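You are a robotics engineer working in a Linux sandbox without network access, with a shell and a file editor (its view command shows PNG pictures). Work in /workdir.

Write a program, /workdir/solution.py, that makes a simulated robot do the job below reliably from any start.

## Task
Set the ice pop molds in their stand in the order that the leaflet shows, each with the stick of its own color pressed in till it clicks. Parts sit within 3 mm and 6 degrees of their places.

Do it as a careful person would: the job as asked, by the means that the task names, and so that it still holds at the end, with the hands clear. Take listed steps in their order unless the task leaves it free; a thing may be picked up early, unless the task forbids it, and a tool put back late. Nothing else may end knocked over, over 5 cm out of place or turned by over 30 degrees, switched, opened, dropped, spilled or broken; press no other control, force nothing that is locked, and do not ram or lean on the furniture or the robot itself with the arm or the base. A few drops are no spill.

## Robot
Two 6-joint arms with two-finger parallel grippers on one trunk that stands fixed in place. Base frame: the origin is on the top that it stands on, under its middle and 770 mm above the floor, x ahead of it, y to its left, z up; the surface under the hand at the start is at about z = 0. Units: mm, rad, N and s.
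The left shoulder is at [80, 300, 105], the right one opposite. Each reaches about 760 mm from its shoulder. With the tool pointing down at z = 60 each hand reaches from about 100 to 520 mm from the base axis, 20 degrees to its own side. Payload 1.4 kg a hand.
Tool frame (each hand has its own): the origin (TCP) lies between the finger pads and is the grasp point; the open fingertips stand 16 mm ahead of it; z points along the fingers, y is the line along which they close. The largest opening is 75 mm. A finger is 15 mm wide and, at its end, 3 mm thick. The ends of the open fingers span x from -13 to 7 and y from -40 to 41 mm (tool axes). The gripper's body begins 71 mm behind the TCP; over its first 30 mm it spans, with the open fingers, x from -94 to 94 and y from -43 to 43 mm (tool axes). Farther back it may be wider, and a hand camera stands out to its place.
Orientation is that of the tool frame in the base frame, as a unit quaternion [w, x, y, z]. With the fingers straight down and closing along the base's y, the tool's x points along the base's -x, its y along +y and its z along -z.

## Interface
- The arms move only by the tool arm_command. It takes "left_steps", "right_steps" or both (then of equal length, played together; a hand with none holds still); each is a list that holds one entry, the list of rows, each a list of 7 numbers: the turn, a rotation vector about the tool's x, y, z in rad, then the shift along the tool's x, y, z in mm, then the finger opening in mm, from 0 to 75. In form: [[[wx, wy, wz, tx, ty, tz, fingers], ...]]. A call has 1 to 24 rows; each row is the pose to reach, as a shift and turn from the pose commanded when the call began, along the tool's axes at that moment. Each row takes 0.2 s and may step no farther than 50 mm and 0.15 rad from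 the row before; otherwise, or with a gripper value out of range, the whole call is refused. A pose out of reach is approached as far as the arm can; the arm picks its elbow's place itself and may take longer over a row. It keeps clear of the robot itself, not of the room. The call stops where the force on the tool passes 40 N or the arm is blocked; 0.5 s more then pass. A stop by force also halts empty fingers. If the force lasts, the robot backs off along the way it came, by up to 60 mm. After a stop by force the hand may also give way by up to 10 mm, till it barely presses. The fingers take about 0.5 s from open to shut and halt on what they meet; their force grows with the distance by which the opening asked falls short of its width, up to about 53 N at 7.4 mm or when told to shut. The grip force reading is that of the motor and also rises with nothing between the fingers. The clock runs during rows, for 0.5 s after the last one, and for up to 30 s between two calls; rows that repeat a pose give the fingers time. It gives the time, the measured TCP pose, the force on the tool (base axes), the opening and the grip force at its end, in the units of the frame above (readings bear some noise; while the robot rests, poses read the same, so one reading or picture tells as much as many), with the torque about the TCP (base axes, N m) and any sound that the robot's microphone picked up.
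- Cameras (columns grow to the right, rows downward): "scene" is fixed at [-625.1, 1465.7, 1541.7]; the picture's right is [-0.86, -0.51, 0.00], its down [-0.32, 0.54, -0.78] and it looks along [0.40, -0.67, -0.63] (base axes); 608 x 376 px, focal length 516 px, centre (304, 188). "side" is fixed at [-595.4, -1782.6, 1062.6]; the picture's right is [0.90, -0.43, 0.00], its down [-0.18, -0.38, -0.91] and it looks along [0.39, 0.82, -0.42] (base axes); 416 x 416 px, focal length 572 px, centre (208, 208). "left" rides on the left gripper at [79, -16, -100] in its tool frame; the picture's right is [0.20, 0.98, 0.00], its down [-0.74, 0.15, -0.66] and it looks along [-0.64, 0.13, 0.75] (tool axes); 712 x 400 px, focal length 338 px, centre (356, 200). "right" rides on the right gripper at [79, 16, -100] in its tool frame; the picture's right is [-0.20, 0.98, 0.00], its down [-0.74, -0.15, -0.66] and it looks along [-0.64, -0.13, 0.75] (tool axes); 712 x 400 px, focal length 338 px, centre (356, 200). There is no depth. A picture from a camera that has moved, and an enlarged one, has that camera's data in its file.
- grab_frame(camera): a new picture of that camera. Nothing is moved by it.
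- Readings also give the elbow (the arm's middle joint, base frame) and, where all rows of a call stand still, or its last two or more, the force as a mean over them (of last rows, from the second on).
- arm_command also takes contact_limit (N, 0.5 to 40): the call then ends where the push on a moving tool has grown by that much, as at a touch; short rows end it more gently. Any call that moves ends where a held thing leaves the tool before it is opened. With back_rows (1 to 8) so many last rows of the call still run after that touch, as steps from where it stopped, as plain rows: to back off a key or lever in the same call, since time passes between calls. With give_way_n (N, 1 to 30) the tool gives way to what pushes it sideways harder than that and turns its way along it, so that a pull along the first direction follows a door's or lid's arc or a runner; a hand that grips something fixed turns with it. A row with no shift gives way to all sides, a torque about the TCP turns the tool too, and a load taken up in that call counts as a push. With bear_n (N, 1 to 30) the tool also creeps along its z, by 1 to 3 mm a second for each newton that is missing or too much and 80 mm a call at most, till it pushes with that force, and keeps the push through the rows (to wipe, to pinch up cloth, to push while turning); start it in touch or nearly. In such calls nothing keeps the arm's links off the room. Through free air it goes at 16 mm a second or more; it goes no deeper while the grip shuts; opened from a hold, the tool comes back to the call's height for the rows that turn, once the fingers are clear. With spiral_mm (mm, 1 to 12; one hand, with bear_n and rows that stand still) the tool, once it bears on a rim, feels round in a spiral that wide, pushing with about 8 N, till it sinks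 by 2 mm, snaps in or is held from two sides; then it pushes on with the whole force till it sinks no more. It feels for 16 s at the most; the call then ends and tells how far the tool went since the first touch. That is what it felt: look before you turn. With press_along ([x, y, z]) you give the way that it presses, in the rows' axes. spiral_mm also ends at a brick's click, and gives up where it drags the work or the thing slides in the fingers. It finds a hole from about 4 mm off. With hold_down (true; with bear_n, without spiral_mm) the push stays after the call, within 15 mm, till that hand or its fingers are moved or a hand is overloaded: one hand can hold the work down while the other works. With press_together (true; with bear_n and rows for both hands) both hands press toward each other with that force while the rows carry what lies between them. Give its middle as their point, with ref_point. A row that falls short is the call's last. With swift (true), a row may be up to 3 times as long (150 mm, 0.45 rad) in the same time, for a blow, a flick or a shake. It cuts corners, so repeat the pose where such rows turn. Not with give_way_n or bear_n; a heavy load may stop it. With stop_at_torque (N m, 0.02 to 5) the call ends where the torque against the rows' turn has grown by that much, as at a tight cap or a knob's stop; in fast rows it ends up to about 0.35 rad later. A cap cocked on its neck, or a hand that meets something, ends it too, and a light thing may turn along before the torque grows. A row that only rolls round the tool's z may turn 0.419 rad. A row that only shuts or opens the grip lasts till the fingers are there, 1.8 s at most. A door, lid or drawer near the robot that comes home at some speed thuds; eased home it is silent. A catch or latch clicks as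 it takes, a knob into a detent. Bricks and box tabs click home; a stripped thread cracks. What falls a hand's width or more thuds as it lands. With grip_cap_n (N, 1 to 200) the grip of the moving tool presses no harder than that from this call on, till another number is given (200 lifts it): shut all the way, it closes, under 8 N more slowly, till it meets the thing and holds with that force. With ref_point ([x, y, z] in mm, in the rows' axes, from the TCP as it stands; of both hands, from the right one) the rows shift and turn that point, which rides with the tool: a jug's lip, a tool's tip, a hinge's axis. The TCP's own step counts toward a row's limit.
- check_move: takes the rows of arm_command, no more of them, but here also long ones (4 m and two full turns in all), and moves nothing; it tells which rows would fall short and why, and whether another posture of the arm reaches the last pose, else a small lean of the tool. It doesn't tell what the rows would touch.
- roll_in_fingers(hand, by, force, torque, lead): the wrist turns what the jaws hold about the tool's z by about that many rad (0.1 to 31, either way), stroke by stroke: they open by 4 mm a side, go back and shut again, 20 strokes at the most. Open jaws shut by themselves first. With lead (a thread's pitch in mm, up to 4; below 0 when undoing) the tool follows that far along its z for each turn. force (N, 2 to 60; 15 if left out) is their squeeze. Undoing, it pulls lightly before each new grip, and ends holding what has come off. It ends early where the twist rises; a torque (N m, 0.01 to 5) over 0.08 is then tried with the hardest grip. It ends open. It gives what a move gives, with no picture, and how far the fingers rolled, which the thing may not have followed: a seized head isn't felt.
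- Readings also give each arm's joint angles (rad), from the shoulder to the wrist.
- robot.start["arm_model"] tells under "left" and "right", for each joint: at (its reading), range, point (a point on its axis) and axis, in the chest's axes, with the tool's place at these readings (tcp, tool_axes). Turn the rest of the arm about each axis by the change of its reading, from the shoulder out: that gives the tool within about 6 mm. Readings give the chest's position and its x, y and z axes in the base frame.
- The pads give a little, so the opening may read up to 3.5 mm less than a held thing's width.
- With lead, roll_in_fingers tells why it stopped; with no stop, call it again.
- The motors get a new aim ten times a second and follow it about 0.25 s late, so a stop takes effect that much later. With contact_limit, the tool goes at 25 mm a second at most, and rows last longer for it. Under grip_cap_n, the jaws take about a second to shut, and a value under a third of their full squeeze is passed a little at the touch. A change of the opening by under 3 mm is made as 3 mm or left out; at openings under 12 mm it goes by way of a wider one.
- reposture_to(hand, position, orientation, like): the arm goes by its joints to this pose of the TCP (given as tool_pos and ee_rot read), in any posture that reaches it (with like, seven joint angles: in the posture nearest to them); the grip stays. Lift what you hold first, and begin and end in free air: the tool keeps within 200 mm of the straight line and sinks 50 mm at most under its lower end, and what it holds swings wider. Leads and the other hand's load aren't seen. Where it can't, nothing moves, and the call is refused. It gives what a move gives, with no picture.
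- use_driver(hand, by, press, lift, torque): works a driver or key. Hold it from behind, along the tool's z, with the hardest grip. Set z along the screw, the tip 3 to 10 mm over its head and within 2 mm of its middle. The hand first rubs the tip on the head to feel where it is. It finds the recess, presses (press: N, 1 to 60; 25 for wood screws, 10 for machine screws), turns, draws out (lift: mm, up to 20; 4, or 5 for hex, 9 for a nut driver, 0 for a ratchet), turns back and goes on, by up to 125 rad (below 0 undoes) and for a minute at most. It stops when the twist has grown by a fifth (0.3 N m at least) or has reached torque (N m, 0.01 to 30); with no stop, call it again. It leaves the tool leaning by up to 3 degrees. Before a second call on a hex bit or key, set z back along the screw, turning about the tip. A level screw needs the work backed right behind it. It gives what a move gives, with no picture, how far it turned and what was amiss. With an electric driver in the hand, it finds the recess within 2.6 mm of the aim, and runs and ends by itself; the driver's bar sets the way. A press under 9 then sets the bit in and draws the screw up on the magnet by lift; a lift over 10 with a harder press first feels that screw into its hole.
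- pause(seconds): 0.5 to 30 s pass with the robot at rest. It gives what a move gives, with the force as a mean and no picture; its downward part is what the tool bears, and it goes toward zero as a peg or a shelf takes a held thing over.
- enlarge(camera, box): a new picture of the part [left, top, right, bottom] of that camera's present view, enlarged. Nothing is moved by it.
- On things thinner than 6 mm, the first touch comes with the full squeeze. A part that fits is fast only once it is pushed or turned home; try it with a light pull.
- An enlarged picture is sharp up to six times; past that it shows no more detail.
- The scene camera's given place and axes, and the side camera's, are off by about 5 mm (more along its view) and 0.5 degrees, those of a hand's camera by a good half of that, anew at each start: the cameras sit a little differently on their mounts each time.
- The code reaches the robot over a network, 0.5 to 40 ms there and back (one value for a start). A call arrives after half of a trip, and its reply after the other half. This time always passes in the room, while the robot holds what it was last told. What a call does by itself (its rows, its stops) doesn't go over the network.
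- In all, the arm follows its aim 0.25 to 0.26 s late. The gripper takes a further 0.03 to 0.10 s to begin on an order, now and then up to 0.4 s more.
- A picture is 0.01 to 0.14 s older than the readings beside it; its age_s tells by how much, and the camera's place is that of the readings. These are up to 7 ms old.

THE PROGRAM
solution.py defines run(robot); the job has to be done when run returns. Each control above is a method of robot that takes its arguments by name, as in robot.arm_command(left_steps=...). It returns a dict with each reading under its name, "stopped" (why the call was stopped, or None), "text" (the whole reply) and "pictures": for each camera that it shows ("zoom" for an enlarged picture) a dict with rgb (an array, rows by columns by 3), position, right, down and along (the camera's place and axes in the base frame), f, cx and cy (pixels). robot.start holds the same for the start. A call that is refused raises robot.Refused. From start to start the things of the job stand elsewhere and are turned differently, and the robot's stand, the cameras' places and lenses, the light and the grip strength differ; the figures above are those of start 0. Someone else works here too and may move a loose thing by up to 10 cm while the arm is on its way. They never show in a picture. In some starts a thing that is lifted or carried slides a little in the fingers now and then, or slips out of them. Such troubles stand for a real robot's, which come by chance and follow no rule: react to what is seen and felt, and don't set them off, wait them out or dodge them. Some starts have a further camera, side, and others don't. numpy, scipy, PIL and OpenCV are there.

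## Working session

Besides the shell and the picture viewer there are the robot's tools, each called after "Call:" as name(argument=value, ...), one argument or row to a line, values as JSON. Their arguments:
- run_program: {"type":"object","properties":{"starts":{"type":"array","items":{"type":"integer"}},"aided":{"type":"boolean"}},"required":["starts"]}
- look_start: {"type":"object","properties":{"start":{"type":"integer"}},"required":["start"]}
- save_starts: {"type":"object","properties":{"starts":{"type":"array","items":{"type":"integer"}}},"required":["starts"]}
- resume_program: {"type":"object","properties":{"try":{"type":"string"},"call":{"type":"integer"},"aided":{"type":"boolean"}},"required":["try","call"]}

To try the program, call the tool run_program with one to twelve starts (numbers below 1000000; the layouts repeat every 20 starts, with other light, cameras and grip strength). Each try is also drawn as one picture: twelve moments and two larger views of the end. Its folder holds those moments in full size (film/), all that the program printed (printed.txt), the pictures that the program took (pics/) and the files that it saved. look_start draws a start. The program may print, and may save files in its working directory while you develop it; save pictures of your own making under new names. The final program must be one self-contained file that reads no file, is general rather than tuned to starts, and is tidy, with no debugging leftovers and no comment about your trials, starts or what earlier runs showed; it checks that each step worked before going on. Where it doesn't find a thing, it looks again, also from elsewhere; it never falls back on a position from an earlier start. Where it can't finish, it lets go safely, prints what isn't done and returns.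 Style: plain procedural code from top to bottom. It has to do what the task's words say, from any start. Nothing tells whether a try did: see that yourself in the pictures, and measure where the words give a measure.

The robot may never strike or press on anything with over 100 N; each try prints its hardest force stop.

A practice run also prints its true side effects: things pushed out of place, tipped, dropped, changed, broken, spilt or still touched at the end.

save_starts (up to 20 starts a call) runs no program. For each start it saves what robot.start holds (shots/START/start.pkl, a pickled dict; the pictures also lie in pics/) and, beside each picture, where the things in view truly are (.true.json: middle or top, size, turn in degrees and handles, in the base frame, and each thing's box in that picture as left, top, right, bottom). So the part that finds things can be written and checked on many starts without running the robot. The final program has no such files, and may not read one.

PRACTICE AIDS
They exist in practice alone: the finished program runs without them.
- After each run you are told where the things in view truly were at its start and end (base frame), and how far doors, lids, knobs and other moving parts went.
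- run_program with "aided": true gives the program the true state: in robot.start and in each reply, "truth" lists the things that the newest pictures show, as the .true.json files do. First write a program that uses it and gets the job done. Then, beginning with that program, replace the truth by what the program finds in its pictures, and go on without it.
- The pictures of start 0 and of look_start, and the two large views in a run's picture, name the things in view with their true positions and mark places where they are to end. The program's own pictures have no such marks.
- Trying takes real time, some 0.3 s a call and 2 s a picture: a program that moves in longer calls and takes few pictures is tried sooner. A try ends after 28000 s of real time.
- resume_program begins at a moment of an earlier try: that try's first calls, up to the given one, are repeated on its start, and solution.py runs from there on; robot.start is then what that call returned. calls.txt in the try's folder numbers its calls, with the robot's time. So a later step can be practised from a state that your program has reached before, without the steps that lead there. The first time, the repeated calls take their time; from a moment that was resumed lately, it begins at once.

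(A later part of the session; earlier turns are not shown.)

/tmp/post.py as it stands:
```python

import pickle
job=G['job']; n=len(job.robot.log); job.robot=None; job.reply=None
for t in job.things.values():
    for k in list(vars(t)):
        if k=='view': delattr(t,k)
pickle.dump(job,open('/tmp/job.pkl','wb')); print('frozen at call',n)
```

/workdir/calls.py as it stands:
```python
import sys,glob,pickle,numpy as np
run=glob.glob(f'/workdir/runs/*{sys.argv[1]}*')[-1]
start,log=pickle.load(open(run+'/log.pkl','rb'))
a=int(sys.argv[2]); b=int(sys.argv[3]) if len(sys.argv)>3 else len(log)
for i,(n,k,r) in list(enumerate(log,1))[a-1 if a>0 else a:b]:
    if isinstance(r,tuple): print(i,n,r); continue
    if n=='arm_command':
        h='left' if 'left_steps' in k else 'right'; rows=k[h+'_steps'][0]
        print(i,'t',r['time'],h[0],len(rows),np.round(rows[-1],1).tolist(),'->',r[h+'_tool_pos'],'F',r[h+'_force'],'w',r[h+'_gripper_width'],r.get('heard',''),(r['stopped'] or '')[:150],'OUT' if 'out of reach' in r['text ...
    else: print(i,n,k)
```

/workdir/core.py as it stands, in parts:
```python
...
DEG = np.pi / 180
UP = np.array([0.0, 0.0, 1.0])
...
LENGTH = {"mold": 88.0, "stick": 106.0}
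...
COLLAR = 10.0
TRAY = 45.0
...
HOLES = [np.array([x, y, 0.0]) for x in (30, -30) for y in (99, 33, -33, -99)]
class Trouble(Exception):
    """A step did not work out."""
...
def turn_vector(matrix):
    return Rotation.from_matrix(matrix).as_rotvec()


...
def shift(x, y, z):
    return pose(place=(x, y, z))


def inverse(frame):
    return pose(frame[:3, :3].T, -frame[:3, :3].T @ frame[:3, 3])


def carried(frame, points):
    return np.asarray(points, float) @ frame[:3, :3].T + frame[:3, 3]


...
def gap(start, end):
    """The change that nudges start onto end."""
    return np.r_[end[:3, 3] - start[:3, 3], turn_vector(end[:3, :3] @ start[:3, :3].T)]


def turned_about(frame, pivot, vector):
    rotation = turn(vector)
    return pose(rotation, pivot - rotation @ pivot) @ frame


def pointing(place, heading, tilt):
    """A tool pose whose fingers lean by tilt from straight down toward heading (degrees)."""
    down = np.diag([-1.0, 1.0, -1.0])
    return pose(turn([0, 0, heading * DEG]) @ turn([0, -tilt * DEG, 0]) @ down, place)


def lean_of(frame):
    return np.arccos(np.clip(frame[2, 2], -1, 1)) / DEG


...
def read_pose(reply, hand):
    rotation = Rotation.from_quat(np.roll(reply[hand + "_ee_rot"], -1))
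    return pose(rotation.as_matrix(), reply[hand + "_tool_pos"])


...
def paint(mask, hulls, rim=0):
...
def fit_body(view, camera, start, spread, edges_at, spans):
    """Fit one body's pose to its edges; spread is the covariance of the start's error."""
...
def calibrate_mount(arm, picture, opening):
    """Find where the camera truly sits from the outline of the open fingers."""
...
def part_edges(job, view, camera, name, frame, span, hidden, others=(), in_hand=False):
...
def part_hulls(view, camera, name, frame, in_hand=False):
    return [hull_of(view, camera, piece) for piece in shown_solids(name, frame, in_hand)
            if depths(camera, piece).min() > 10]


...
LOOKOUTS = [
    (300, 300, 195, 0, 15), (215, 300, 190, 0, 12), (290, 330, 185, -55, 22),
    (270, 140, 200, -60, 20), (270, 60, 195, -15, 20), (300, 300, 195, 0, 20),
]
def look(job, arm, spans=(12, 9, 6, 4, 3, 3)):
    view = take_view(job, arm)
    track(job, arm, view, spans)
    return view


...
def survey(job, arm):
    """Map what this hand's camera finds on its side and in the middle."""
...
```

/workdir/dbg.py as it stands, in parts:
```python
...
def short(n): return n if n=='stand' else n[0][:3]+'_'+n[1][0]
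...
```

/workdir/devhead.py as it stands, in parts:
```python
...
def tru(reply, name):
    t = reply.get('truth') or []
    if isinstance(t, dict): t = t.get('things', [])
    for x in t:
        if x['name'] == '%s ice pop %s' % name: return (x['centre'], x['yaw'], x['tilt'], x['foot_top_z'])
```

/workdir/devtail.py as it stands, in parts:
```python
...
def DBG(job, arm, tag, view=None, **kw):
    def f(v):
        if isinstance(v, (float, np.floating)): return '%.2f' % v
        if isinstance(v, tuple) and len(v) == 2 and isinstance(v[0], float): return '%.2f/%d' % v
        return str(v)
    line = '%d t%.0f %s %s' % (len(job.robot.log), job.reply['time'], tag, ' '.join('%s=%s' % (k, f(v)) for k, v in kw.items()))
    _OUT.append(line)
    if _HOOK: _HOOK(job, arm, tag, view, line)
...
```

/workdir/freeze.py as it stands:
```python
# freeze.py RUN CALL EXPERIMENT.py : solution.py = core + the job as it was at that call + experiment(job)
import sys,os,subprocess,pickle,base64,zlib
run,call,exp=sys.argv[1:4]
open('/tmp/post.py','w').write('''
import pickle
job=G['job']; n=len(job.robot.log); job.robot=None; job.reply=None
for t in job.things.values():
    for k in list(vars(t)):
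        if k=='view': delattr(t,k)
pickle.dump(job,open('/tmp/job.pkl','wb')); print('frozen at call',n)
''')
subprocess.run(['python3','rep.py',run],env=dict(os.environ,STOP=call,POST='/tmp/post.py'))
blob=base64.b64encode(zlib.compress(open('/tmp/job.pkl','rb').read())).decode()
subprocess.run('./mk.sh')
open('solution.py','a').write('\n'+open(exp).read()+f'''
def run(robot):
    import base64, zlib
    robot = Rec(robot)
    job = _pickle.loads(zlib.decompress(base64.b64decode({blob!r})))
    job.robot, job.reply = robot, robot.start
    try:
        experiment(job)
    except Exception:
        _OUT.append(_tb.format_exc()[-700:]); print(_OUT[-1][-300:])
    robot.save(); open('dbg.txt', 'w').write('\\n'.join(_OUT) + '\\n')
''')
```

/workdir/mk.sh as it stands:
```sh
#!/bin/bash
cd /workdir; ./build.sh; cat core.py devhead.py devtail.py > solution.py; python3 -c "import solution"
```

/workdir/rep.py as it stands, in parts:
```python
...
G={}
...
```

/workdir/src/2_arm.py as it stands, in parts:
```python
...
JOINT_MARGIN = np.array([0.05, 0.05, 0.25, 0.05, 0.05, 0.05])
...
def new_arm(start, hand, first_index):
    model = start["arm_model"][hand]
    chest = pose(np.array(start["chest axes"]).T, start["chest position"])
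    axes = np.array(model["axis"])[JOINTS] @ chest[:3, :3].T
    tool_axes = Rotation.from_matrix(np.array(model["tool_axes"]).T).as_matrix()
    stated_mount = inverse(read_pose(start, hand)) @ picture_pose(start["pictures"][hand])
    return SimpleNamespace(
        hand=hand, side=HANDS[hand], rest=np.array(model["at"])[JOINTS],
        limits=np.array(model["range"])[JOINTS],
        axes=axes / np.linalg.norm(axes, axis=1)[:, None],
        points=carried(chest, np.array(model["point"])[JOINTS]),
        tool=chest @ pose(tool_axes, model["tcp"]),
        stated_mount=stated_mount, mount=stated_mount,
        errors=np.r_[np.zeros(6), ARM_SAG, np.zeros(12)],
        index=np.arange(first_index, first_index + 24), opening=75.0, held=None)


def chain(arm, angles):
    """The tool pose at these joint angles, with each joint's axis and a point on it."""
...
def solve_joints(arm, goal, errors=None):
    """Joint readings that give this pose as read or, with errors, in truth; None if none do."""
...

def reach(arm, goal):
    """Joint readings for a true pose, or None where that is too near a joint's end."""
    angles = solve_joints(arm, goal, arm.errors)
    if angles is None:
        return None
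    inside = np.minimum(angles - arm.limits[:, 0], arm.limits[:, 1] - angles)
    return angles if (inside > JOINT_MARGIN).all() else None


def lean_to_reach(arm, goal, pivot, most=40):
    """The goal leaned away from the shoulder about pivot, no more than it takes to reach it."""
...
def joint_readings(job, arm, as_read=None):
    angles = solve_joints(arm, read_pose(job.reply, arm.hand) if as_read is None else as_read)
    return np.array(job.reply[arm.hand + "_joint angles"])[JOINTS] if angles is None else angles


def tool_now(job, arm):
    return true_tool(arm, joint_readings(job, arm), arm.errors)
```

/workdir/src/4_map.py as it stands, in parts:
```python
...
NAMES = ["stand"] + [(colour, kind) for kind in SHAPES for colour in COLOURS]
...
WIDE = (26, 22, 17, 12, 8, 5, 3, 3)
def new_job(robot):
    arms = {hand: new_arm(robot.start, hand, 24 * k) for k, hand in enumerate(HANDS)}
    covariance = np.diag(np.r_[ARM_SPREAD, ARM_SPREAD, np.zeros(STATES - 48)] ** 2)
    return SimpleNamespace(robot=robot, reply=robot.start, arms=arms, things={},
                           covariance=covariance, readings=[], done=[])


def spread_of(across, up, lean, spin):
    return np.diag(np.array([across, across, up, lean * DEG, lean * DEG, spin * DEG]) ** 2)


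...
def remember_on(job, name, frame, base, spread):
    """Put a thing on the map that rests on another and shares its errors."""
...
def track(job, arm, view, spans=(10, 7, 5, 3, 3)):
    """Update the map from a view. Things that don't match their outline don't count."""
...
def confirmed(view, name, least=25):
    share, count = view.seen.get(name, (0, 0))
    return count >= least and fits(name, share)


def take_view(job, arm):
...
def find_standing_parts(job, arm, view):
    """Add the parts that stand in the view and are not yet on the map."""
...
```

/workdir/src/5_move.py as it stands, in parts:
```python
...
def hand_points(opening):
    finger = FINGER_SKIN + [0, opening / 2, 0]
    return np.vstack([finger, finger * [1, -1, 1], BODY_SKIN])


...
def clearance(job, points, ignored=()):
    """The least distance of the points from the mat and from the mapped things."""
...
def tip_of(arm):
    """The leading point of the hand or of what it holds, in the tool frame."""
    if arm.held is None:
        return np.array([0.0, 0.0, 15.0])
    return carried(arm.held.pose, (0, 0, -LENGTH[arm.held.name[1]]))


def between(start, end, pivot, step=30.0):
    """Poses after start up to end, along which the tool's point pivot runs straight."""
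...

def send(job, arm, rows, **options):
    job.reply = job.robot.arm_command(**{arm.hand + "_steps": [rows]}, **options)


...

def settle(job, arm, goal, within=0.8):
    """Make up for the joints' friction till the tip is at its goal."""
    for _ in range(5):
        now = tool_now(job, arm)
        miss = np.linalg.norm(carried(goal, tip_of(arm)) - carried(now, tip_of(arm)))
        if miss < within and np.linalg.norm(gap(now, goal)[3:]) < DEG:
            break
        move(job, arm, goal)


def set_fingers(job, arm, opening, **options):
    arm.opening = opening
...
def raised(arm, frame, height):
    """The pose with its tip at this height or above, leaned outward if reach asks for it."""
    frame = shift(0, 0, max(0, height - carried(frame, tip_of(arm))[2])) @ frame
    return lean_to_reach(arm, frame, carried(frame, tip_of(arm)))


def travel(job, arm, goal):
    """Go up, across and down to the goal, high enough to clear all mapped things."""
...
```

```bash
cd /workdir && grep -A14 "red stick tilt" runs/010_start3/dbg.txt | cut -c1-200 | head -44; python3 - <<'E'
import pickle,numpy as np
start,log=pickle.load(open('runs/010_start3/log.pkl','rb'))
n=0
for i,(name,k,r) in enumerate(log,1):
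    if not isinstance(r,tuple) and 'reach' in r['text']:
        n+=1
        if n<4: print(i,r['text'][:420].replace('\n',' | '), r['right_joint angles'])
        else: print(i,end=' ')
print(start['arm_model']['right']['range'])
E
```

```text
163 t196 == red stick tilt=42.50
165 t197 above seen=0.88/64
167 t198 around seen=0.89/99
173 t203 !! red stick the fingers missed it stop=None at=[ 228.1 -359.5  136. ]
177 t207 search truth=([238.0, -360.0, 66.0], -91.0, 2, [13.0, 120.0]) found=False
179 t208 search truth=([238.0, -360.0, 66.0], -91.0, 2, [13.0, 120.0]) found=[ 239.1 -360.3  119. ]
179 t208 == red stick tilt=42.50
181 t210 above seen=0.85/88
183 t212 around seen=0.92/101
189 t216 !! red stick the fingers missed it stop=None at=[ 234.9 -361.7  136.6]
193 t220 search truth=([238.0, -358.0, 66.0], -90.0, 4, [11.0, 121.0]) found=False
195 t222 search truth=([238.0, -358.0, 66.0], -90.0, 4, [11.0, 121.0]) found=[ 239.5 -356.2  119. ]
195 t222 == red stick tilt=42.50
197 t224 above seen=0.84/86
199 t225 around seen=0.87/103
208 t236 held share=0.92 count=104 change=[ 0.  -1.4  2.2 -0.1 -0.8  0.7]
212 t240 lower miss=[-1.8  1.6 -1.2]
213 t242 lower miss=[ 1.2  0.1 -3.1]
219 t248 press 8 miss=[ 0.2  0.1 -1.4 -0.4  0.3 -0.1] F=[0.5, -1.2, 5.7] M=[-0.01, -0.06, -0.01] heard=snap dq=[-0.   1.  -1.7  1.3 -0.   0.1] give=[ 0.   2.7  1.6  2.1 -2.9  0.2]
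223 t252 clicked seen=0.97/34 clicked=True off=[-0.5 -0.7 -0.1  0.5  0.1  0.6]
223 t252 == orange stick tilt=32.50
225 t256 above seen=0.79/87
227 t257 around seen=0.85/100
236 t268 held share=0.89 count=107 change=[-0.1  0.2  1.2 -0.2 -0.9 -0.3]
238 t270 lower miss=[-1.   0.3 -1. ]
239 t272 lower miss=[ 0.5  0.7 -1.2]
240 t274 press 8 miss=[ 1.3 -0.2 -3.1 -0.  -0.2  0. ] F=[0.0, 0.5, 7.2] M=[0.0, -0.02, 0.0] heard=snap dq=[-0.1 -0.2  1.1 -1.1  0.2 -0.2] give=[ 0.   2.4  1.6  1.4 -1.6  0.2]
166 time: 198.1 | left_tool_pos: [301.5, 318.9, 192.0] | left_ee_rot: [0.148, -0.006, 0.989, -0.015] | left_force: [-1.7, -0.2, -1.5] | left_moment: [0.05, -0.04, 0.05] | left_gripper_width: 57.5 | left_finger_force: 0.1 | left_joint angles: [-0.103, -0.182, 0.0, 1.712, 1.318, 1.511, -0.082] | left_elbow: [31.8, 297.0, 364.7] | right_tool_pos: [233.8, -347.8, 119.3] | right_ee_rot: [0.306, 0.013, 0.951, 0.037] | right_force: [-0.3, -1.2, 0.7] [-0.49, -0.744, 0.0, 2.381, 0.965, 1.234, -0.37]
168 time: 199.1 | left_tool_pos: [301.5, 318.9, 192.1] | left_ee_rot: [0.148, -0.006, 0.989, -0.015] | left_force: [-1.0, 0.3, -1.0] | left_moment: [0.0, 0.04, 0.03] | left_gripper_width: 57.5 | left_finger_force: 0.1 | left_joint angles: [-0.103, -0.182, 0.0, 1.712, 1.318, 1.511, -0.082] | left_elbow: [31.8, 297.0, 364.7] | right_tool_pos: [233.8, -347.8, 119.3] | right_ee_rot: [0.306, 0.013, 0.951, 0.037] | right_force: [-0.6, 0.3, 1.5] | rig [-0.49, -0.744, 0.0, 2.381, 0.965, 1.234, -0.37]
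169 time: 199.8 | left_tool_pos: [301.5, 318.9, 192.1] | left_ee_rot: [0.148, -0.006, 0.989, -0.015] | left_force: [-1.8, -1.3, -0.4] | left_moment: [0.04, 0.0, 0.06] | left_gripper_width: 57.5 | left_finger_force: 0.0 | left_joint angles: [-0.103, -0.182, 0.0, 1.712, 1.318, 1.511, -0.082] | left_elbow: [31.8, 297.0, 364.7] | right_tool_pos: [233.8, -347.8, 119.3] | right_ee_rot: [0.306, 0.013, 0.951, 0.037] | right_force: [0.5, -0.5, 1.4] | ri [-0.49, -0.744, 0.0, 2.381, 0.965, 1.234, -0.37]
170 171 172 182 184 185 186 187 188 198 200 201 202 203 204 [[-2.58309, 3.01942], [-1.53589, 2.05949], [0.0, 0.0], [0.03491, 3.05433], [-1.53589, 1.53589], [0.03491, 3.10669], [-2.05949, 2.05949]]
```

```bash
cd /workdir && python3 - <<'E'
import pickle,numpy as np
start,log=pickle.load(open('runs/010_start3/log.pkl','rb'))
for i in (164,166,168,198,200,204):
    r=log[i-1][2]
    print(i,[l for l in r['text'].split('\n') if 'reach' in l], r['right_tool_pos'], r['right_joint angles'], r['right_elbow'])
print([k for k in log[165][2].keys()])
m=start['arm_model']['right']
print(np.round(m['point'],0).tolist(), np.round(m['at'],2), m['tcp'])
E
python3 calls.py 010_start3 164 172
```

```text
164 [] [234.4, -350.1, 134.8] [-0.494, -0.744, 0.0, 2.323, 1.002, 1.244, -0.361] [-79.8, -224.9, 299.1]
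166 ["right hand out of reach, approached as far as the arm can: row 2 (row 2: the arm would meet the robot's body; short by 5.0 mm and 0.0 rad)"] [233.8, -347.8, 119.3] [-0.49, -0.744, 0.0, 2.381, 0.965, 1.234, -0.37] [-79.8, -224.9, 299.1]
168 ["right hand out of reach, approached as far as the arm can: row 1 (row 1: the arm would meet the robot's body; short by 30.0 mm and 0.017 rad)"] [233.8, -347.8, 119.3] [-0.49, -0.744, 0.0, 2.381, 0.965, 1.234, -0.37] [-79.8, -224.9, 299.1]
198 ["right hand out of reach, approached as far as the arm can: row 3 (row 3: the arm would meet the robot's body; short by 10.0 mm and 0.0 rad)"] [240.5, -348.1, 112.8] [-0.414, -0.726, 0.0, 2.398, 0.916, 1.311, -0.333] [-82.0, -238.0, 303.1]
200 ["right hand out of reach, approached as far as the arm can: row 1 (row 1: the arm would meet the robot's body; short by 23.0 mm and 0.017 rad)"] [240.5, -348.1, 112.8] [-0.414, -0.726, 0.0, 2.398, 0.916, 1.312, -0.333] [-82.0, -238.0, 303.1]
204 ["right hand out of reach, approached as far as the arm can: row 1 (row 1: the arm would meet the robot's body; short by 24.0 mm and 0.017 rad)"] [240.4, -348.0, 112.7] [-0.414, -0.726, 0.0, 2.398, 0.916, 1.312, -0.332] [-82.0, -238.0, 303.1]
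['stopped', 'text', 'time', 'left_tool_pos', 'left_ee_rot', 'left_force', 'left_moment', 'left_gripper_width', 'left_finger_force', 'left_joint angles', 'left_elbow', 'right_tool_pos', 'right_ee_rot', 'right_force', 'right_moment', 'right_gripper_width', 'right_finger_force', 'right_joint angles', 'right_elbow', 'right hand out of reach, approached as far as the arm can', "right joints allow a turn about the tool's z of", 'chest position', 'chest axes', 'truth', 'pictures']
[[60.0, -300.0, -41.0], [80.0, -300.0, 0.0], [80.0, -300.0, 0.0], [197.0, -298.0, 237.0], [448.0, -296.0, 261.0], [486.0, -296.0, 187.0], [446.0, -295.0, 152.0]] [0.01 0.46 0.   1.25 1.45 1.56 0.01] [399.0, -293.4, 22.1]
164 t 197.0 r 4 [-0.1, -0.4, -0.0, 79.1, -52.2, 37.6, 42.0] -> [234.4, -350.1, 134.8] F [0.3, 1.8, -0.5] w 42.1   
165 grab_frame {'camera': 'right'}
166 t 198.1 r 4 [-0.0, 0.0, 0.0, 24.2, -2.3, 38.5, 42.0] -> [233.8, -347.8, 119.3] F [-0.3, -1.2, 0.7] w 42.1   OUT
167 grab_frame {'camera': 'right'}
168 t 199.1 r 1 [0.0, -0.0, 0.0, 13.6, -3.7, 26.7, 42.0] -> [233.8, -347.8, 119.3] F [-0.6, 0.3, 1.5] w 42.1   OUT
169 t 199.8 r 1 [0.0, -0.0, 0.0, 13.6, -3.7, 26.7, 42.0] -> [233.8, -347.8, 119.3] F [0.5, -0.5, 1.4] w 42.1   OUT
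170 t 200.6 r 1 [0.0, -0.0, 0.0, 13.6, -3.7, 26.7, 42.0] -> [233.8, -347.8, 119.3] F [-1.1, -1.3, 0.9] w 42.1   OUT
171 t 201.3 r 1 [0.0, -0.0, 0.0, 13.6, -3.7, 26.7, 42.0] -> [233.8, -347.7, 119.3] F [0.2, -0.5, 0.2] w 42.1   OUT
172 t 202.1 r 1 [0.0, -0.0, 0.0, 13.6, -3.8, 26.7, 42.0] -> [233.8, -347.7, 119.3] F [-0.4, -0.3, 0.8] w 42.1   OUT
```

```bash
cd /workdir && cat > e1.py <<'E'
def experiment(job):
    arm = job.arms['right']
    def check(*frames):
        start = inverse(read_pose(job.reply, arm.hand))
        rows = [[*turn_vector((start @ f)[:3, :3]), *(start @ f)[:3, 3], 40] for f in frames]
        return job.robot.check_move(right_steps=[np.array(rows).tolist()])
    for x, y, z, h, t in [(237,-360,105,0,20),(237,-360,85,0,42),(150,-300,60,0,42),(300,-300,30,90,-40),(300,-300,30,0,-40),(300,250,130,0,40)]:
        r = check(pointing((x, y, z + 80), h, t), pointing((x, y, z), h, t))
        DBG(job, arm, 'check', p=(x,y,z,h,t), keys=[k for k in r if k not in job.reply], stopped=r.get('stopped'), text=r['text'][:500])
E
python3 freeze.py 010_start2 237 e1.py; python3 - <<'E'
import json,glob
seen={}
for f in glob.glob('/workdir/shots/*/pics/*.true.json'):
    t=json.load(open(f)); t=t if isinstance(t,list) else t.get('things',t)
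    for x in t:
        if 'ice pop' not in x['name'] or x['name'].startswith('red'): seen.setdefault(x['name'],[]).append(x)
for n,l in seen.items(): print(n,len(l),{k:v for k,v in l[0].items() if k not in('name','box')})
E
```

```text
frozen at call 237
red ice pop mold 80 {'centre': [315.0, 230.0, 53.0], 'size': [49.0, 29.0, 88.0], 'yaw': -90.0, 'tilt': 0, 'foot_top_z': [9.0, 97.0]}
red ice pop stick 80 {'centre': [237.0, -360.0, 66.0], 'size': [53.0, 33.0, 106.0], 'yaw': -90.0, 'tilt': 0, 'foot_top_z': [13.0, 119.0]}
```

Call:
resume_program(
  try="010_start2",
  call=237,
  aided=true,
)

```text
start 2: the program ran to its end; ended at 286 s after 6 calls; force stops 0; side effects: pop stick green is still touched; picture: runs/013_start2/film.png
truly, at the start (base frame, mm): red ice pop mold middle [315.0, 230.0, 53.0], turned -90.0 degrees; orange ice pop mold middle [237.0, 380.0, 53.0], turned -90.0 degrees; yellow ice pop mold middle [393.0, 305.0, 53.0], turned -90.0 degrees; green ice pop mold middle [237.0, 230.0, 53.0], turned -90.0 degrees; teal ice pop mold middle [315.0, 380.0, 53.0], turned -90.0 degrees; blue ice pop mold middle [393.0, 230.0, 53.0], turned -90.0 degrees; purple ice pop mold middle [237.0, 305.0, 53.0], turned -90.0 degrees; pink ice pop mold middle [393.0, 380.0, 53.0], turned -90.0 degrees; red ice pop stick middle [237.0, -360.0, 66.0], turned -90.0 degrees; orange ice pop stick middle [392.0, -285.0, 66.0], turned -90.0 degrees; yellow ice pop stick middle [316.0, -210.0, 66.0], turned -90.0 degrees; green ice pop stick middle [392.0, -360.0, 66.0], turned -90.0 degrees; teal ice pop stick middle [236.0, -210.0, 66.0], turned -90.0 degrees; blue ice pop stick middle [316.0, -360.0, 66.0], turned -90.0 degrees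; purple ice pop stick middle [392.0, -210.0, 66.0], turned -90.0 degrees; pink ice pop stick middle [237.0, -285.0, 66.0], turned -90.0 degrees
truly, at the end (base frame, mm): red ice pop mold middle [354.0, 108.0, 61.0], turned -90.0 degrees; orange ice pop mold middle [354.0, 43.0, 61.0], turned -90.0 degrees; yellow ice pop mold middle [356.0, -24.0, 61.0], turned -90.0 degrees; green ice pop mold middle [354.0, -90.0, 61.0], turned -90.0 degrees; teal ice pop mold middle [294.0, 110.0, 61.0], turned -90.0 degrees; blue ice pop mold middle [294.0, 43.0, 61.0], turned -90.0 degrees; purple ice pop mold middle [295.0, -23.0, 61.0], turned -90.0 degrees; pink ice pop mold middle [296.0, -90.0, 61.0], turned -90.0 degrees; red ice pop stick middle [354.0, 109.0, 97.0], turned -90.0 degrees; orange ice pop stick middle [354.0, 43.0, 97.0], turned -90.0 degrees; yellow ice pop stick middle [356.0, -23.0, 96.0], turned -90.0 degrees; green ice pop stick middle [355.0, -88.0, 146.0], turned -90.0 degrees; teal ice pop stick middle [236.0, -210.0, 66.0], turned -90.0 degrees; blue ice pop stick middle [316.0, -360.0, 66.0], turned -90.0 degrees; purple ice pop stick middle [392.0, -210.0, 66.0], turned -90.0 degrees; pink ice pop stick middle [237.0, -285.0, 66.0], turned -90.0 degrees
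```

```bash
cd /workdir && cat runs/013_start2/dbg.txt | cut -c1-700
```

```text
1 t286 check p=(237, -360, 105, 0, 20) keys=['every row is in reach'] stopped=None text=every row is in reach
2 t286 check p=(237, -360, 85, 0, 42) keys=['right hand would fall short'] stopped=None text=right hand would fall short: row 2 (row 2: the arm would meet the robot's body; short by 46.0 mm and 0.0 rad; no clear posture reaches the last pose from here; it does with the tool turned by [0.14, 0.192, 0.122] rad about the base axes)
3 t286 check p=(150, -300, 60, 0, 42) keys=['right hand would fall short'] stopped=None text=right hand would fall short: row 1, 2 (row 1: the arm would meet the robot's body; short by 17.0 mm and 0.017 rad; no clear posture reaches the last pose from here)
4 t286 check p=(300, -300, 30, 90, -40) keys=['every row is in reach'] stopped=None text=every row is in reach
5 t286 check p=(300, -300, 30, 0, -40) keys=['right hand would fall short'] stopped=None text=right hand would fall short: row 1, 2 (row 1: joint 4 at its end (1 is at the shoulder); short by 147.0 mm and 0.698 rad; no clear posture reaches the last pose from here; it does with the tool turned by [0.14, -0.192, -0.122] rad about the base axes)
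6 t286 check p=(300, 250, 130, 0, 40) keys=['right hand would fall short'] stopped=None text=right hand would fall short: row 1, 2 (row 1: joint 4 at its end (1 is at the shoulder); short by 208.0 mm and 0.227 rad; no clear posture reaches the last pose from here; it does with the tool turned by [0.401, 0.0, 0.332] rad about the base axes)
```

```bash
cd /workdir && cp -r src src_v1 && python3 - <<'E'
import re
def sub(f,a,b):
    s=open(f).read(); assert a in s,(f,a); open(f,'w').write(s.replace(a,b))
# --- arm
sub('src/2_arm.py','''def reach(arm, goal):
    """Joint readings for a true pose, or None where that is too near a joint's end."""''','''def reach(arm, goal, room=0.0):
    """Joint readings for a true pose, or None where that leaves a joint too little room."""''')
sub('src/2_arm.py','''    return angles if (inside > JOINT_MARGIN).all() else None''','''    return angles if (inside > JOINT_MARGIN + room * np.array([1, 1, 2, 1, 1, 1])).all() else None''')
sub('src/2_arm.py','''index=np.arange(first_index, first_index + 24), opening=75.0, held=None)''','''index=np.arange(first_index, first_index + 24),
        opening=75.0, held=None, aim=None, parked=False)''')
# --- move
s=open('src/5_move.py').read()
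a=s.index('def send('); b=s.index('def settle(')
s=s[:a]+'''def rows_from(arm, start, path):
    """The rows that lead from the pose start through these joint readings."""
    steps = [inverse(start) @ chain(arm, angles)[0] for angles in path]
    return np.array([[*turn_vector(step[:3, :3]), *step[:3, 3], arm.opening]
                     for step in steps]).tolist()


def send(job, arm, rows, **options):
    """Run rows; False if the arm was stopped or fell short."""
    arm.parked = False
    try:
        job.reply = job.robot.arm_command(**{arm.hand + "_steps": [rows]}, **options)
    except job.robot.Refused as refusal:
        raise Trouble(f"a move was refused: {refusal}")
    job.snaps += "snap" in str(job.reply.get("heard"))
    went = not job.reply["stopped"] and "out of reach" not in job.reply["text"]
    if not went:
        arm.aim = None
    if arm.held is not None and (finger_gap(job, arm) < arm.held.width - 7
                                 or "left the tool" in str(job.reply["stopped"])):
        job.last_seen[arm.held.name] = (tool_now(job, arm) @ arm.held.pose)[:3, 3]
        arm.held = None
        raise Trouble("it slipped out of the fingers")
    return went


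def finger_gap(job, arm):
    return job.reply[arm.hand + "_gripper_width"]


def run_path(job, arm, start, path):
    for first in range(0, len(path), 24):
        piece = path[first:first + 24]
        if not send(job, arm, rows_from(arm, start, piece)):
            return False
        arm.aim = piece[-1]
        start = chain(arm, arm.aim)[0]
    return True


def path_through(job, arm, goals, step):
    """Joint readings along straight lines from the present pose through true poses."""
    path, last = [], tool_now(job, arm)
    for goal in goals:
        path += [solve_joints(arm, frame, arm.errors)
                 for frame in between(last, goal, tip_of(arm), step)]
        last = goal
    if any(angles is None for angles in path):
        raise Trouble("a pose is out of reach")
    return path


def move(job, arm, *goals, step=30.0):
    """Rows count from the pose as it is read, so each move makes up for the last one's lag."""
    return run_path(job, arm, read_pose(job.reply, arm.hand), path_through(job, arm, goals, step))


def relax(job, arm):
    """Take the arm's aim back to where it stands, so that it pushes on nothing."""
    if arm.aim is not None:
        start, here = chain(arm, arm.aim)[0], joint_readings(job, arm)
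        way = gap(start, chain(arm, here)[0])
        count = int(max(np.linalg.norm(way[:3]) / 25, np.linalg.norm(way[3:]) / 0.08)) + 1
        run_path(job, arm, start, np.linspace(arm.aim, here, count + 1)[1:])


'''+s[b:]
s=s.replace('''        move(job, arm, goal)


def set_fingers''','''        if not move(job, arm, goal):
            raise Trouble("the hand was stopped")


def set_fingers''')
open('src/5_move.py','w').write(s)
sub('src/4_map.py','covariance=covariance, readings=[], done=[])','covariance=covariance, readings=[], done=set(), last_seen={}, snaps=0)')
E
cat > src/7_handle.py <<'E'
# ---------------------------------------------------------------- choosing a grip

# Where on the part's axis it is held, and where that point lies between the pads.
GRIP_POINTS = {"mold": (-5.0, (-1.5, 0, 7)), "stick": (-14.0, (-2, 0, 4))}
WIDTHS = {"mold": (49.0, 29.0), "stick": (22.0, 12.2)}
MOUTH = {"mold": COLLAR, "stick": TRAY}
TILTS = [*np.arange(20, 46, 2.5), 15, 10, 50, 55, 60, 65]
HALF_TURN = np.diag([-1.0, -1.0, 1.0, 1.0])


def grips(kind, across):
    """Ways to hold a part across its wide (0) or thin (1) side: tool poses in its frame."""
    height, pad = GRIP_POINTS[kind]
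    for tilt in TILTS:
        for heading in (90 * across, 90 * across + 180):
            rotation = pointing((0, 0, 0), heading, tilt)[:3, :3]
            yield SimpleNamespace(pose=pose(rotation, height * UP - rotation @ pad),
                                  width=WIDTHS[kind][across])


def seat_of(job, name):
    """Where a part belongs."""
    seat = job.things["stand"].pose @ shift(*HOLES[job.order.index(name[0])]) @ shift(0, 0, COLLAR)
    if name[1] == "stick":
        mold = job.things[name[0], "mold"].pose
        seat = (mold if mold[:3, 0] @ seat[:3, 0] > 0 else mold @ HALF_TURN) @ shift(0, 0, TRAY)
    return seat


def has_room(job, arm, name, tool, opening, room=0.0):
    if tool[2, 2] > -0.35 or reach(arm, tool, room) is None:
        return False
    return clearance(job, carried(tool, hand_points(opening)), [name]) > 2


def robot_agrees(job, arm, *goals):
    """Ask the robot whether its arm can take these poses without meeting its own body."""
    path = [solve_joints(arm, goal, arm.errors) for goal in goals if goal is not None]
    if len(path) < len(goals) or any(angles is None for angles in path):
        return False
    rows = rows_from(arm, read_pose(job.reply, arm.hand), path)
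    return "fall short" not in job.robot.check_move(**{arm.hand + "_steps": [rows]})["text"]


def plan_move(job, name):
    """An arm and a grip that suit the part both where it is and at its seat."""
    frame, seat = job.things[name].pose, shift(0, 0, 8) @ seat_of(job, name)
    arms = sorted(job.arms.values(), key=lambda arm: np.linalg.norm(arm.points[0] - frame[:3, 3]))
    for across in (0, 1):
        for arm in arms:
            for room in (0.2, 0.13, 0.06) if name[1] == "stick" else (0.06,):
                for grip in grips(name[1], across):
                    tool = frame @ grip.pose
                    for flip in (np.eye(4), HALF_TURN):
                        if (has_room(job, arm, name, seat @ flip @ grip.pose, grip.width + 9, room)
                                and has_room(job, arm, name, tool, grip.width + 20)
                                and robot_agrees(job, arm, raised(arm, tool, 170),
                                                 shift(0, 0, -10) @ tool)):
                            return arm, grip, flip
    raise Trouble("no grip suits it")


# ---------------------------------------------------------------- taking and placing parts

SQUEEZE = {"mold": 18, "stick": 200}
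STIFFNESS = np.array([80.0, 80, 80, 10, 10, 10])  # N m per rad


def look_at_load(job, arm):
    """See how the part sits in the fingers, and update the map from the same picture."""
    view, held = take_view(job, arm), arm.held
    alone = SimpleNamespace(things={})

    def edges_at(frame, span):
        return part_edges(alone, view, view.mount, held.name, frame, span, view.fingers, (), True)

    spread = np.diag(np.array([3, 0.7, 3, DEG, 5 * DEG, DEG]) ** 2)
    best = 0.0, None
    for swing in (0, -12, 12, -25, 25):
        start = turned_about(held.pose, np.array([0, 0, 5.0]), (0, swing * DEG, 0))
        frame, share, _ = fit_body(view, view.mount, start, spread, edges_at, WIDE[2:])
        if share > best[0]:
            best = share, frame
        if share > 0.8:
            break
    DBG(job, arm, 'held', view=view, share=best[0], swing=swing, change=gap(arm.held.pose, frame) * [1, 1, 1, 57, 57, 57])
    if best[0] < 0.5:
        raise Trouble("it can't be made out in the fingers")
    held.pose = best[1]
    paint(view.hidden, part_hulls(view, view.mount, held.name, held.pose, True), 4)
    track(job, arm, view)
    return view


def check_part(job, arm, name):
    view = look(job, arm)
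    DBG(job, arm, 'check', view=view, seen=view.seen.get(name), err=terr(job, name))
    if not confirmed(view, name):
        job.last_seen[name] = job.things.pop(name).pose[:3, 3]
        raise Trouble("it is not where it was")


def pick(job, arm, name, grip):
    def goal():
        return job.things[name].pose @ grip.pose

    arm.opening = grip.width + 20
    travel(job, arm, raised(arm, shift(0, 0, 36) @ goal() @ shift(0, 0, -14), 0))
    check_part(job, arm, name)
    if not move(job, arm, shift(0, 0, 25) @ goal(), goal(), step=15):
        raise Trouble("the hand was stopped")
    check_part(job, arm, name)
    settle(job, arm, goal(), 1.2)
    set_fingers(job, arm, 0, grip_cap_n=SQUEEZE[name[1]])
    frame = job.things.pop(name).pose
    job.last_seen[name] = frame[:3, 3]
    if abs(finger_gap(job, arm) - grip.width) > 4.5:
        set_fingers(job, arm, grip.width + 20)
        raise Trouble("the fingers missed it")
    arm.held = SimpleNamespace(name=name, width=grip.width, source=frame,
                               pose=inverse(tool_now(job, arm)) @ frame)


def lift(job, arm, height):
    goal = raised(arm, shift(0, 0, height) @ tool_now(job, arm), 0)
    if not move(job, arm, goal, step=14):
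        raise Trouble("the lift was stopped")


def over_seat(job, arm, height):
    """The tool pose that holds the part this far above its seat, leaned about the mouth."""
    seat = seat_of(job, arm.held.name) @ arm.held.flip
    mouth = carried(seat, (0, 0, -MOUTH[arm.held.name[1]]))
    goal = lean_to_reach(arm, seat @ shift(0, 0, height) @ inverse(arm.held.pose), mouth, 24)
    if goal is None:
        raise Trouble("its seat is out of reach")
    return goal


def height_over_seat(job, arm):
    return (inverse(seat_of(job, arm.held.name)) @ tool_now(job, arm) @ arm.held.pose)[2, 3]


def enter_seat(job, arm, last, enough):
    """Carry the part over its seat and lower it to last above it, or at least to enough."""
    kind = arm.held.name[1]
    depth = LENGTH[kind] - MOUTH[kind]
    for _ in range(3):
        travel(job, arm, over_seat(job, arm, depth + 24))
        look_at_load(job, arm)
        move(job, arm, over_seat(job, arm, depth + 6), step=10)
        settle(job, arm, over_seat(job, arm, depth + 6), 1.2)
        move(job, arm, over_seat(job, arm, depth - 14), step=12)
        DBG(job, arm, 'entered', h=height_over_seat(job, arm) - depth, err=terr(job, arm.held.name, arm))
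        if height_over_seat(job, arm) < depth - 4:
            move(job, arm, *[over_seat(job, arm, height)
                             for height in np.linspace(depth - 24, last, 5)], step=12)
        DBG(job, arm, 'lowered', h=height_over_seat(job, arm), err=terr(job, arm.held.name, arm))
        if height_over_seat(job, arm) > last + 4:
            relax(job, arm)
        if height_over_seat(job, arm) < enough:
            return
        lift(job, arm, depth + 24 - height_over_seat(job, arm))
    raise Trouble("it does not go in")


def let_go(job, arm, extra):
    """Open by extra and draw the hand straight up."""
    held, arm.held = arm.held, None
    job.last_seen[held.name] = (tool_now(job, arm) @ held.pose)[:3, 3]
    set_fingers(job, arm, held.width + extra)
    lift(job, arm, 42)


def press(job, arm, force):
    """Push the stick down its mold: each soft joint is aimed beyond by what it will give."""
    height = max(height_over_seat(job, arm), 0)
    first, last = (solve_joints(arm, over_seat(job, arm, level), arm.errors)
                   for level in (height, max(height - 10, 0)))
    tool, axes, points = chain(arm, last)
    spot = carried(tool @ arm.held.pose, (0, 0, -TRAY))
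    give = np.cross(axes, spot - points) @ -UP * force / 1000 / STIFFNESS
    shares = (0, 0.15, 0.3, 0.45, 0.6, 0.73, 0.87, 1, 1)
    run_path(job, arm, read_pose(job.reply, arm.hand),
             [first + share * (last + give - first) for share in shares])
    DBG(job, arm, 'press %d' % force, h0=height, h=height_over_seat(job, arm), F=job.reply[arm.hand + '_force'], heard=job.reply.get('heard'), stop=job.reply['stopped'], truth=tru(job.reply, arm.held.name))
    relax(job, arm)
    return height - max(height_over_seat(job, arm), 0)


def press_till_click(job, arm):
    snaps, force = job.snaps, 10
    while job.snaps == snaps:
        if force > 42:
            raise Trouble("it does not click")
        if press(job, arm, force) < 4:
            force += 6


def check_seat(job, arm, name):
    """See from close by, and if need be from farther back, that the part is at its seat."""
    base = "stand" if name[1] == "mold" else (name[0], "mold")
    spread = spread_of(0.4, 0.1, 0.2, 0.7) if name[1] == "mold" else spread_of(0.7, 0.5, 0.7, 1.5)
    remember_on(job, name, seat_of(job, name), base, spread)
    for back in (0, 30, 30):
        if back:
            here = tool_now(job, arm)
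            away = here[:3, 0] * [1, 1, 0]
            travel(job, arm, raised(arm, shift(*(back * away / np.linalg.norm(away))) @ here, 0))
        view = look(job, arm)
        DBG(job, arm, 'seated', view=view, seen=view.seen.get(name), err=terr(job, name))
        if confirmed(view, name, 15):
            return
    del job.things[name]
    raise Trouble("it is not seen at its seat")


def park(job, arm):
    if not arm.parked:
        travel(job, arm, raised(arm, pointing((290, arm.side * 320, 195), 0, 20), 0))
        arm.parked = True


def take_turn(job, arm):
    """Clear the middle for this arm."""
    for other in job.arms.values():
        if other is not arm:
            park(job, other)


def seat_part(job, name):
    arm, grip, flip = plan_move(job, name)
    DBG(job, arm, '== %s %s' % name, hand=arm.hand, tilt=180 - lean_of(grip.pose), width=grip.width)
    take_turn(job, arm)
    pick(job, arm, name, grip)
    arm.held.flip = flip
    lift(job, arm, 42)
    if name[1] == "mold":
        enter_seat(job, arm, 8, 15)
        let_go(job, arm, 9)
    else:
        enter_seat(job, arm, 5, 32)
        press_till_click(job, arm)
        let_go(job, arm, 20)
    check_seat(job, arm, name)


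def search(job, name):
    side = 1 if job.last_seen.get(name, [0, 1 if name[1] == "mold" else -1])[1] > 0 else -1
    for arm in sorted(job.arms.values(), key=lambda arm: -arm.side * side):
        take_turn(job, arm)
        for x, y, z, heading, tilt in LOOKOUTS:
            travel(job, arm, raised(arm, pointing((x, arm.side * y, z), arm.side * heading, tilt), 0))
            view = look(job, arm)
            find_standing_parts(job, arm, view)
            DBG(job, arm, 'search', view=view, truth=tru(job.robot.log[-1][2], name), found=name in job.things and job.things[name].pose[:3, 3])
            if name in job.things:
                return
    raise Trouble("it can't be found")


def get_clear(job):
    for arm in job.arms.values():
        if not arm.parked:
            relax(job, arm)
            if arm.held is not None:
                let_go(job, arm, 15)
            set_fingers(job, arm, max(arm.opening, 60))
            move(job, arm, raised(arm, tool_now(job, arm), 180))


def work(job):
    robot = job.robot
    for hand, arm in job.arms.items():
        calibrate_mount(arm, robot.start["pictures"][hand], robot.start[hand + "_gripper_width"])
        move(job, arm, pointing((380, 300 * arm.side, 195), 0, 25))
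    for arm in job.arms.values():
        survey(job, arm)
        arm.parked = True
    job.order = list(max(set(job.readings), key=job.readings.count))
    DBG(job, arm, 'survey', missing=[n for n in NAMES if n not in job.things], readings=len(job.readings), kinds=len(set(job.readings)))
    for kind, way in (("mold", -1), ("stick", 1)):
        for row in (job.order[:4], job.order[4:]):
            for colour in row[::way]:
                name = colour, kind
                for attempt in range(4):
                    if kind == "stick" and (colour, "mold") not in job.done:
                        break
                    try:
                        if name not in job.things:
                            search(job, name)
                        seat_part(job, name)
                        job.done.add(name)
                        break
                    except Trouble as trouble:
                        DBG(job, arm, '!! %s %s %s' % (*name, trouble), stop=str(job.reply['stopped'])[:70], at=job.last_seen.get(name), truth=tru(job.reply, name))
                        get_clear(job)
                        if 'found' in str(trouble): break
    for arm in job.arms.values():
        park(job, arm)
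    print('not done:', [n for n in NAMES[1:] if n not in job.done])
E
python3 - <<'E'
s=open('/workdir/devhead.py').read()
s+='''def terr(job, name, arm=None):
    t = tru(job.robot.log[-1][2], name) if not isinstance(job.robot.log[-1][2], tuple) else None
    if t is None or (arm is None and name not in job.things): return None
    T = job.things[name].pose if arm is None else tool_now(job, arm) @ arm.held.pose
    e = carried(T, (0, 0, -LENGTH[name[1]] / 2)) - t[0]
    if np.linalg.norm(e) > 8: return '%s TRUE %s' % (e, t)
    return e
'''
open('/workdir/devhead.py','w').write(s)
E
./mk.sh
```

```text
(no output)
```

Call:
run_program(
  starts=[2],
  aided=true,
)

```text
start 2: the program ran to its end; ended at 221 s after 218 calls; force stops 0; side effects: none; picture: runs/014_start2/film.png
truly, at the start (base frame, mm): red ice pop mold middle [315.0, 230.0, 53.0], turned -90.0 degrees; orange ice pop mold middle [237.0, 380.0, 53.0], turned -90.0 degrees; yellow ice pop mold middle [393.0, 305.0, 53.0], turned -90.0 degrees; green ice pop mold middle [237.0, 230.0, 53.0], turned -90.0 degrees; teal ice pop mold middle [315.0, 380.0, 53.0], turned -90.0 degrees; blue ice pop mold middle [393.0, 230.0, 53.0], turned -90.0 degrees; purple ice pop mold middle [237.0, 305.0, 53.0], turned -90.0 degrees; pink ice pop mold middle [393.0, 380.0, 53.0], turned -90.0 degrees; red ice pop stick middle [237.0, -360.0, 66.0], turned -90.0 degrees; orange ice pop stick middle [392.0, -285.0, 66.0], turned -90.0 degrees; yellow ice pop stick middle [316.0, -210.0, 66.0], turned -90.0 degrees; green ice pop stick middle [392.0, -360.0, 66.0], turned -90.0 degrees; teal ice pop stick middle [236.0, -210.0, 66.0], turned -90.0 degrees; blue ice pop stick middle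 [316.0, -360.0, 66.0], turned -90.0 degrees; purple ice pop stick middle [392.0, -210.0, 66.0], turned -90.0 degrees; pink ice pop stick middle [237.0, -285.0, 66.0], turned -90.0 degrees
truly, at the end (base frame, mm): red ice pop mold middle [354.0, 110.0, 61.0], turned -90.0 degrees; orange ice pop mold middle [355.0, 43.0, 61.0], turned -90.0 degrees; yellow ice pop mold middle [355.0, -23.0, 61.0], turned -90.0 degrees; green ice pop mold middle [354.0, -89.0, 61.0], turned -90.0 degrees; teal ice pop mold middle [294.0, 110.0, 61.0], turned -90.0 degrees; blue ice pop mold middle [294.0, 43.0, 61.0], turned -90.0 degrees; purple ice pop mold middle [295.0, -23.0, 61.0], turned -90.0 degrees; pink ice pop mold middle [295.0, -89.0, 61.0], turned -89.0 degrees; red ice pop stick middle [236.0, -360.0, 66.0], turned -90.0 degrees; orange ice pop stick middle [392.0, -285.0, 66.0], turned -90.0 degrees; yellow ice pop stick middle [316.0, -210.0, 66.0], turned -90.0 degrees; green ice pop stick middle [392.0, -360.0, 66.0], turned -90.0 degrees; teal ice pop stick middle [236.0, -210.0, 66.0], turned -90.0 degrees; blue ice pop stick middle [316.0, -360.0, 66.0], turned -90.0 degrees; purple ice pop stick middle [392.0, -210.0, 66.0], turned -90.0 degrees; pink ice pop stick middle [237.0, -285.0, 66.0], turned -90.0 degrees
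n.py", line 65, in carried
    return np.asarray(points, float) @ frame[:3, :3].T + frame[:3, 3]
                                       ~~~~~^^^^^^^^
TypeError: 'NoneType' object is not subscriptable
```

```bash
cd /workdir && cut -c1-200 runs/014_start2/dbg.txt | (head -16; echo ...; tail -26)
```

```text
26 t30 survey missing=[] readings=5 kinds=1
27 t30 == green mold hand=left tilt=22.50 width=49.00
29 t31 check seen=0.99/77 err=[-1.9  2.   0.3]
31 t33 check seen=0.94/134 err=[-1.8  1.9  0. ]
34 t38 !! green mold it slipped out of the fingers stop=stopped in row 4 (left hand): the held thing left the tool; the comman at=[234.6 231.8 139.3] truth=([234.0, 230.0, 53.0], -91.0, 1, [9.0, 98.0]
38 t41 search truth=([233.0, 230.0, 53.0], -91.0, 0, [9.0, 97.0]) found=False
40 t43 search truth=([233.0, 230.0, 53.0], -91.0, 0, [9.0, 97.0]) found=[231.5 231.1  97.1]
41 t43 == green mold hand=left tilt=22.50 width=49.00
43 t44 check seen=1.00/81 err=[-1.8  1.3  0.4]
45 t46 check seen=0.95/137 err=[-1.6  1.2  0.1]
49 t53 held share=1.00 swing=0 change=[-0.8 -0.1  1.9 -0.1  0.2  0.1]
53 t56 entered h=-14.83 err=[0.2 4.7 0. ]
54 t59 lowered h=11.48 err=[0.2 3.7 5.1]
57 t61 seated seen=0.98/45 err=[-0.2  2.9 -0.3]
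58 t61 == yellow mold hand=left tilt=20.00 width=49.00
60 t65 check seen=0.89/85 err=[-2.6  2.4 -0.1]
...
```

```bash
cd /workdir && cut -c1-200 runs/014_start2/dbg.txt | tail -22; python3 - <<'E'
import pickle
start,log=pickle.load(open('/workdir/runs/014_start2/log.pkl','rb'))
print(log[33][2]['stopped'], log[33][2].get('heard'))
E
python3 calls.py 014_start2 31 36
```

```text
174 t195 held share=1.00 swing=0 change=[-1.1 -0.8  2.  -0.4 -0.   0.7]
177 t198 entered h=-13.86 err=[-0.9  2.2 -0.8]
178 t200 lowered h=9.74 err=[ 0.4  2.3 -1.2]
181 t202 seated seen=1.00/44 err=[-0.2  2.2 -0.9]
203 t202 == red stick hand=right tilt=32.50 width=12.20
206 t210 check seen=0.98/65 err=[-1.4  3.   0.1]
208 t212 check seen=0.93/59 err=[-1.8  3.1 -0.1]
211 t215 !! red stick there is no free way stop=None at=[ 235.4 -356.2  118.9] truth=([231.0, -358.0, 107.0], -90.0, 5, [52.0, 162.0])
216 t220 !! red stick there is no free way stop=None at=[ 226.2 -352.8  159.3] truth=([236.0, -360.0, 66.0], -90.0, 1, [13.0, 119.0])
pose(job.reply, arm.hand), path_through(job, arm, goals, step))
                                                              ~~~~~~~~~~~~^^^^^^^^^^^^^^^^^^^^^^^
  File "solution.py", line 903, in path_through
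    for frame in between(last, goal, tip_of(arm), step)]
                 ~~~~~~~^^^^^^^^^^^^^^^^^^^^^^^^^^^^^^^
  File "solution.py", line 851, in between
    way, twist = carried(end, pivot) - carried(start, pivot), gap(start, end)[3:]
                 ~~~~~~~^^^^^^^^^^^^
  File "solution.py", line 65, in carried
    return np.asarray(points, float) @ frame[:3, :3].T + frame[:3, 3]
                                       ~~~~~^^^^^^^^
TypeError: 'NoneType' object is not subscriptable

stopped in row 4 (left hand): the held thing left the tool; the commanded pose is now the measured one None
31 grab_frame {'camera': 'left'}
32 t 33.6 l 1 [0.0, -0.0, 0.0, -1.2, 0.6, 0.4, 69.0] -> [235.1, 231.6, 100.3] F [-0.8, -1.0, 2.7] w 68.8   
33 t 35.7 l 1 [0, 0, 0, 0, 0, 0, 0] -> [234.9, 231.7, 100.0] F [0.0, -0.4, 0.0] w 48.8   
34 t 38.1 l 4 [0.0, -0.0, 0.0, -17.6, 1.3, -38.2, 0.0] -> [235.4, 231.2, 142.4] F [0.3, 0.9, 0.2] w 29.6  stopped in row 4 (left hand): the held thing left the tool; the commanded pose is now the measured one 
35 t 39.0 l 1 [0, 0, 0, 0, 0, 0, 60] -> [235.4, 231.2, 142.2] F [0.3, 0.2, 0.1] w 59.6   
36 t 39.9 l 2 [0.0, -0.0, -0.0, -22.8, 1.6, -49.5, 60.0] -> [236.9, 231.0, 196.5] F [-0.9, 0.1, -3.5] w 59.6   
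```

```bash
cd /workdir && cat > /tmp/p.py <<'E'
job=G['job']; arm=job.arms['right']
import numpy as np
np.set_printoptions(precision=2,suppress=True)
for col in ('red','teal','orange'):
    seat=job.things['stand'].pose@S.shift(*S.HOLES[job.order.index(col)])@S.shift(0,0,55)
    if seat[0,0]<0: seat=seat@np.diag([-1.,-1,1,1])
    for t in (20,25,30,35,40,45):
        rot=S.pointing((0,0,0),0,t)[:3,:3]; g=S.pose(rot,-14*S.UP-rot@np.array([-2,0,4]))
        row=[]
        for h in (0,27,61,85):
            a=S.solve_joints(arm,seat@S.shift(0,0,h)@g,arm.errors)
            row.append(None if a is None else round(float(arm.limits[3,1]-a[3]),2))
        print(col,t,row)
E
for r in 010_start3 010_start2; do STOP=163 POST=/tmp/p.py python3 rep.py $r | head -12; done
cat > e1.py <<'E'
def experiment(job):
    arm = job.arms['right']
    for tilt in (20, 25, 30, 35, 40, 45):
        for x in (215, 237, 260):
            start = inverse(read_pose(job.reply, arm.hand))
            frames = [pointing((x, -360, z), 0, tilt) for z in (170, 20)]
            rows = [[*turn_vector((start @ f)[:3, :3]), *(start @ f)[:3, 3], 40] for f in frames]
            t = job.robot.check_move(right_steps=[np.array(rows).tolist()])['text']
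            DBG(job, arm, 'check', tilt=tilt, x=x, text=t[27:110])
E
python3 freeze.py 010_start2 237 e1.py
```

```text
red 20 [None, None, None, None]
red 25 [None, None, None, None]
red 30 [None, None, None, None]
red 35 [0.08, None, None, None]
red 40 [0.25, 0.07, None, None]
red 45 [0.39, 0.25, None, None]
teal 20 [None, None, None, None]
teal 25 [-0.09, None, None, None]
teal 30 [0.05, -0.17, None, None]
teal 35 [0.16, 0.0, None, None]
teal 40 [0.26, 0.13, -0.12, None]
teal 45 [0.36, 0.23, 0.04, None]
red 20 [None, None, None, None]
red 25 [None, None, None, None]
red 30 [None, None, None, None]
red 35 [0.11, None, None, None]
red 40 [0.28, 0.08, None, None]
red 45 [0.41, 0.27, None, None]
teal 20 [None, None, None, None]
teal 25 [-0.06, None, None, None]
teal 30 [0.08, None, None, None]
teal 35 [0.18, 0.01, None, None]
teal 40 [0.28, 0.13, None, None]
teal 45 [0.37, 0.24, 0.03, None]
frozen at call 237
```

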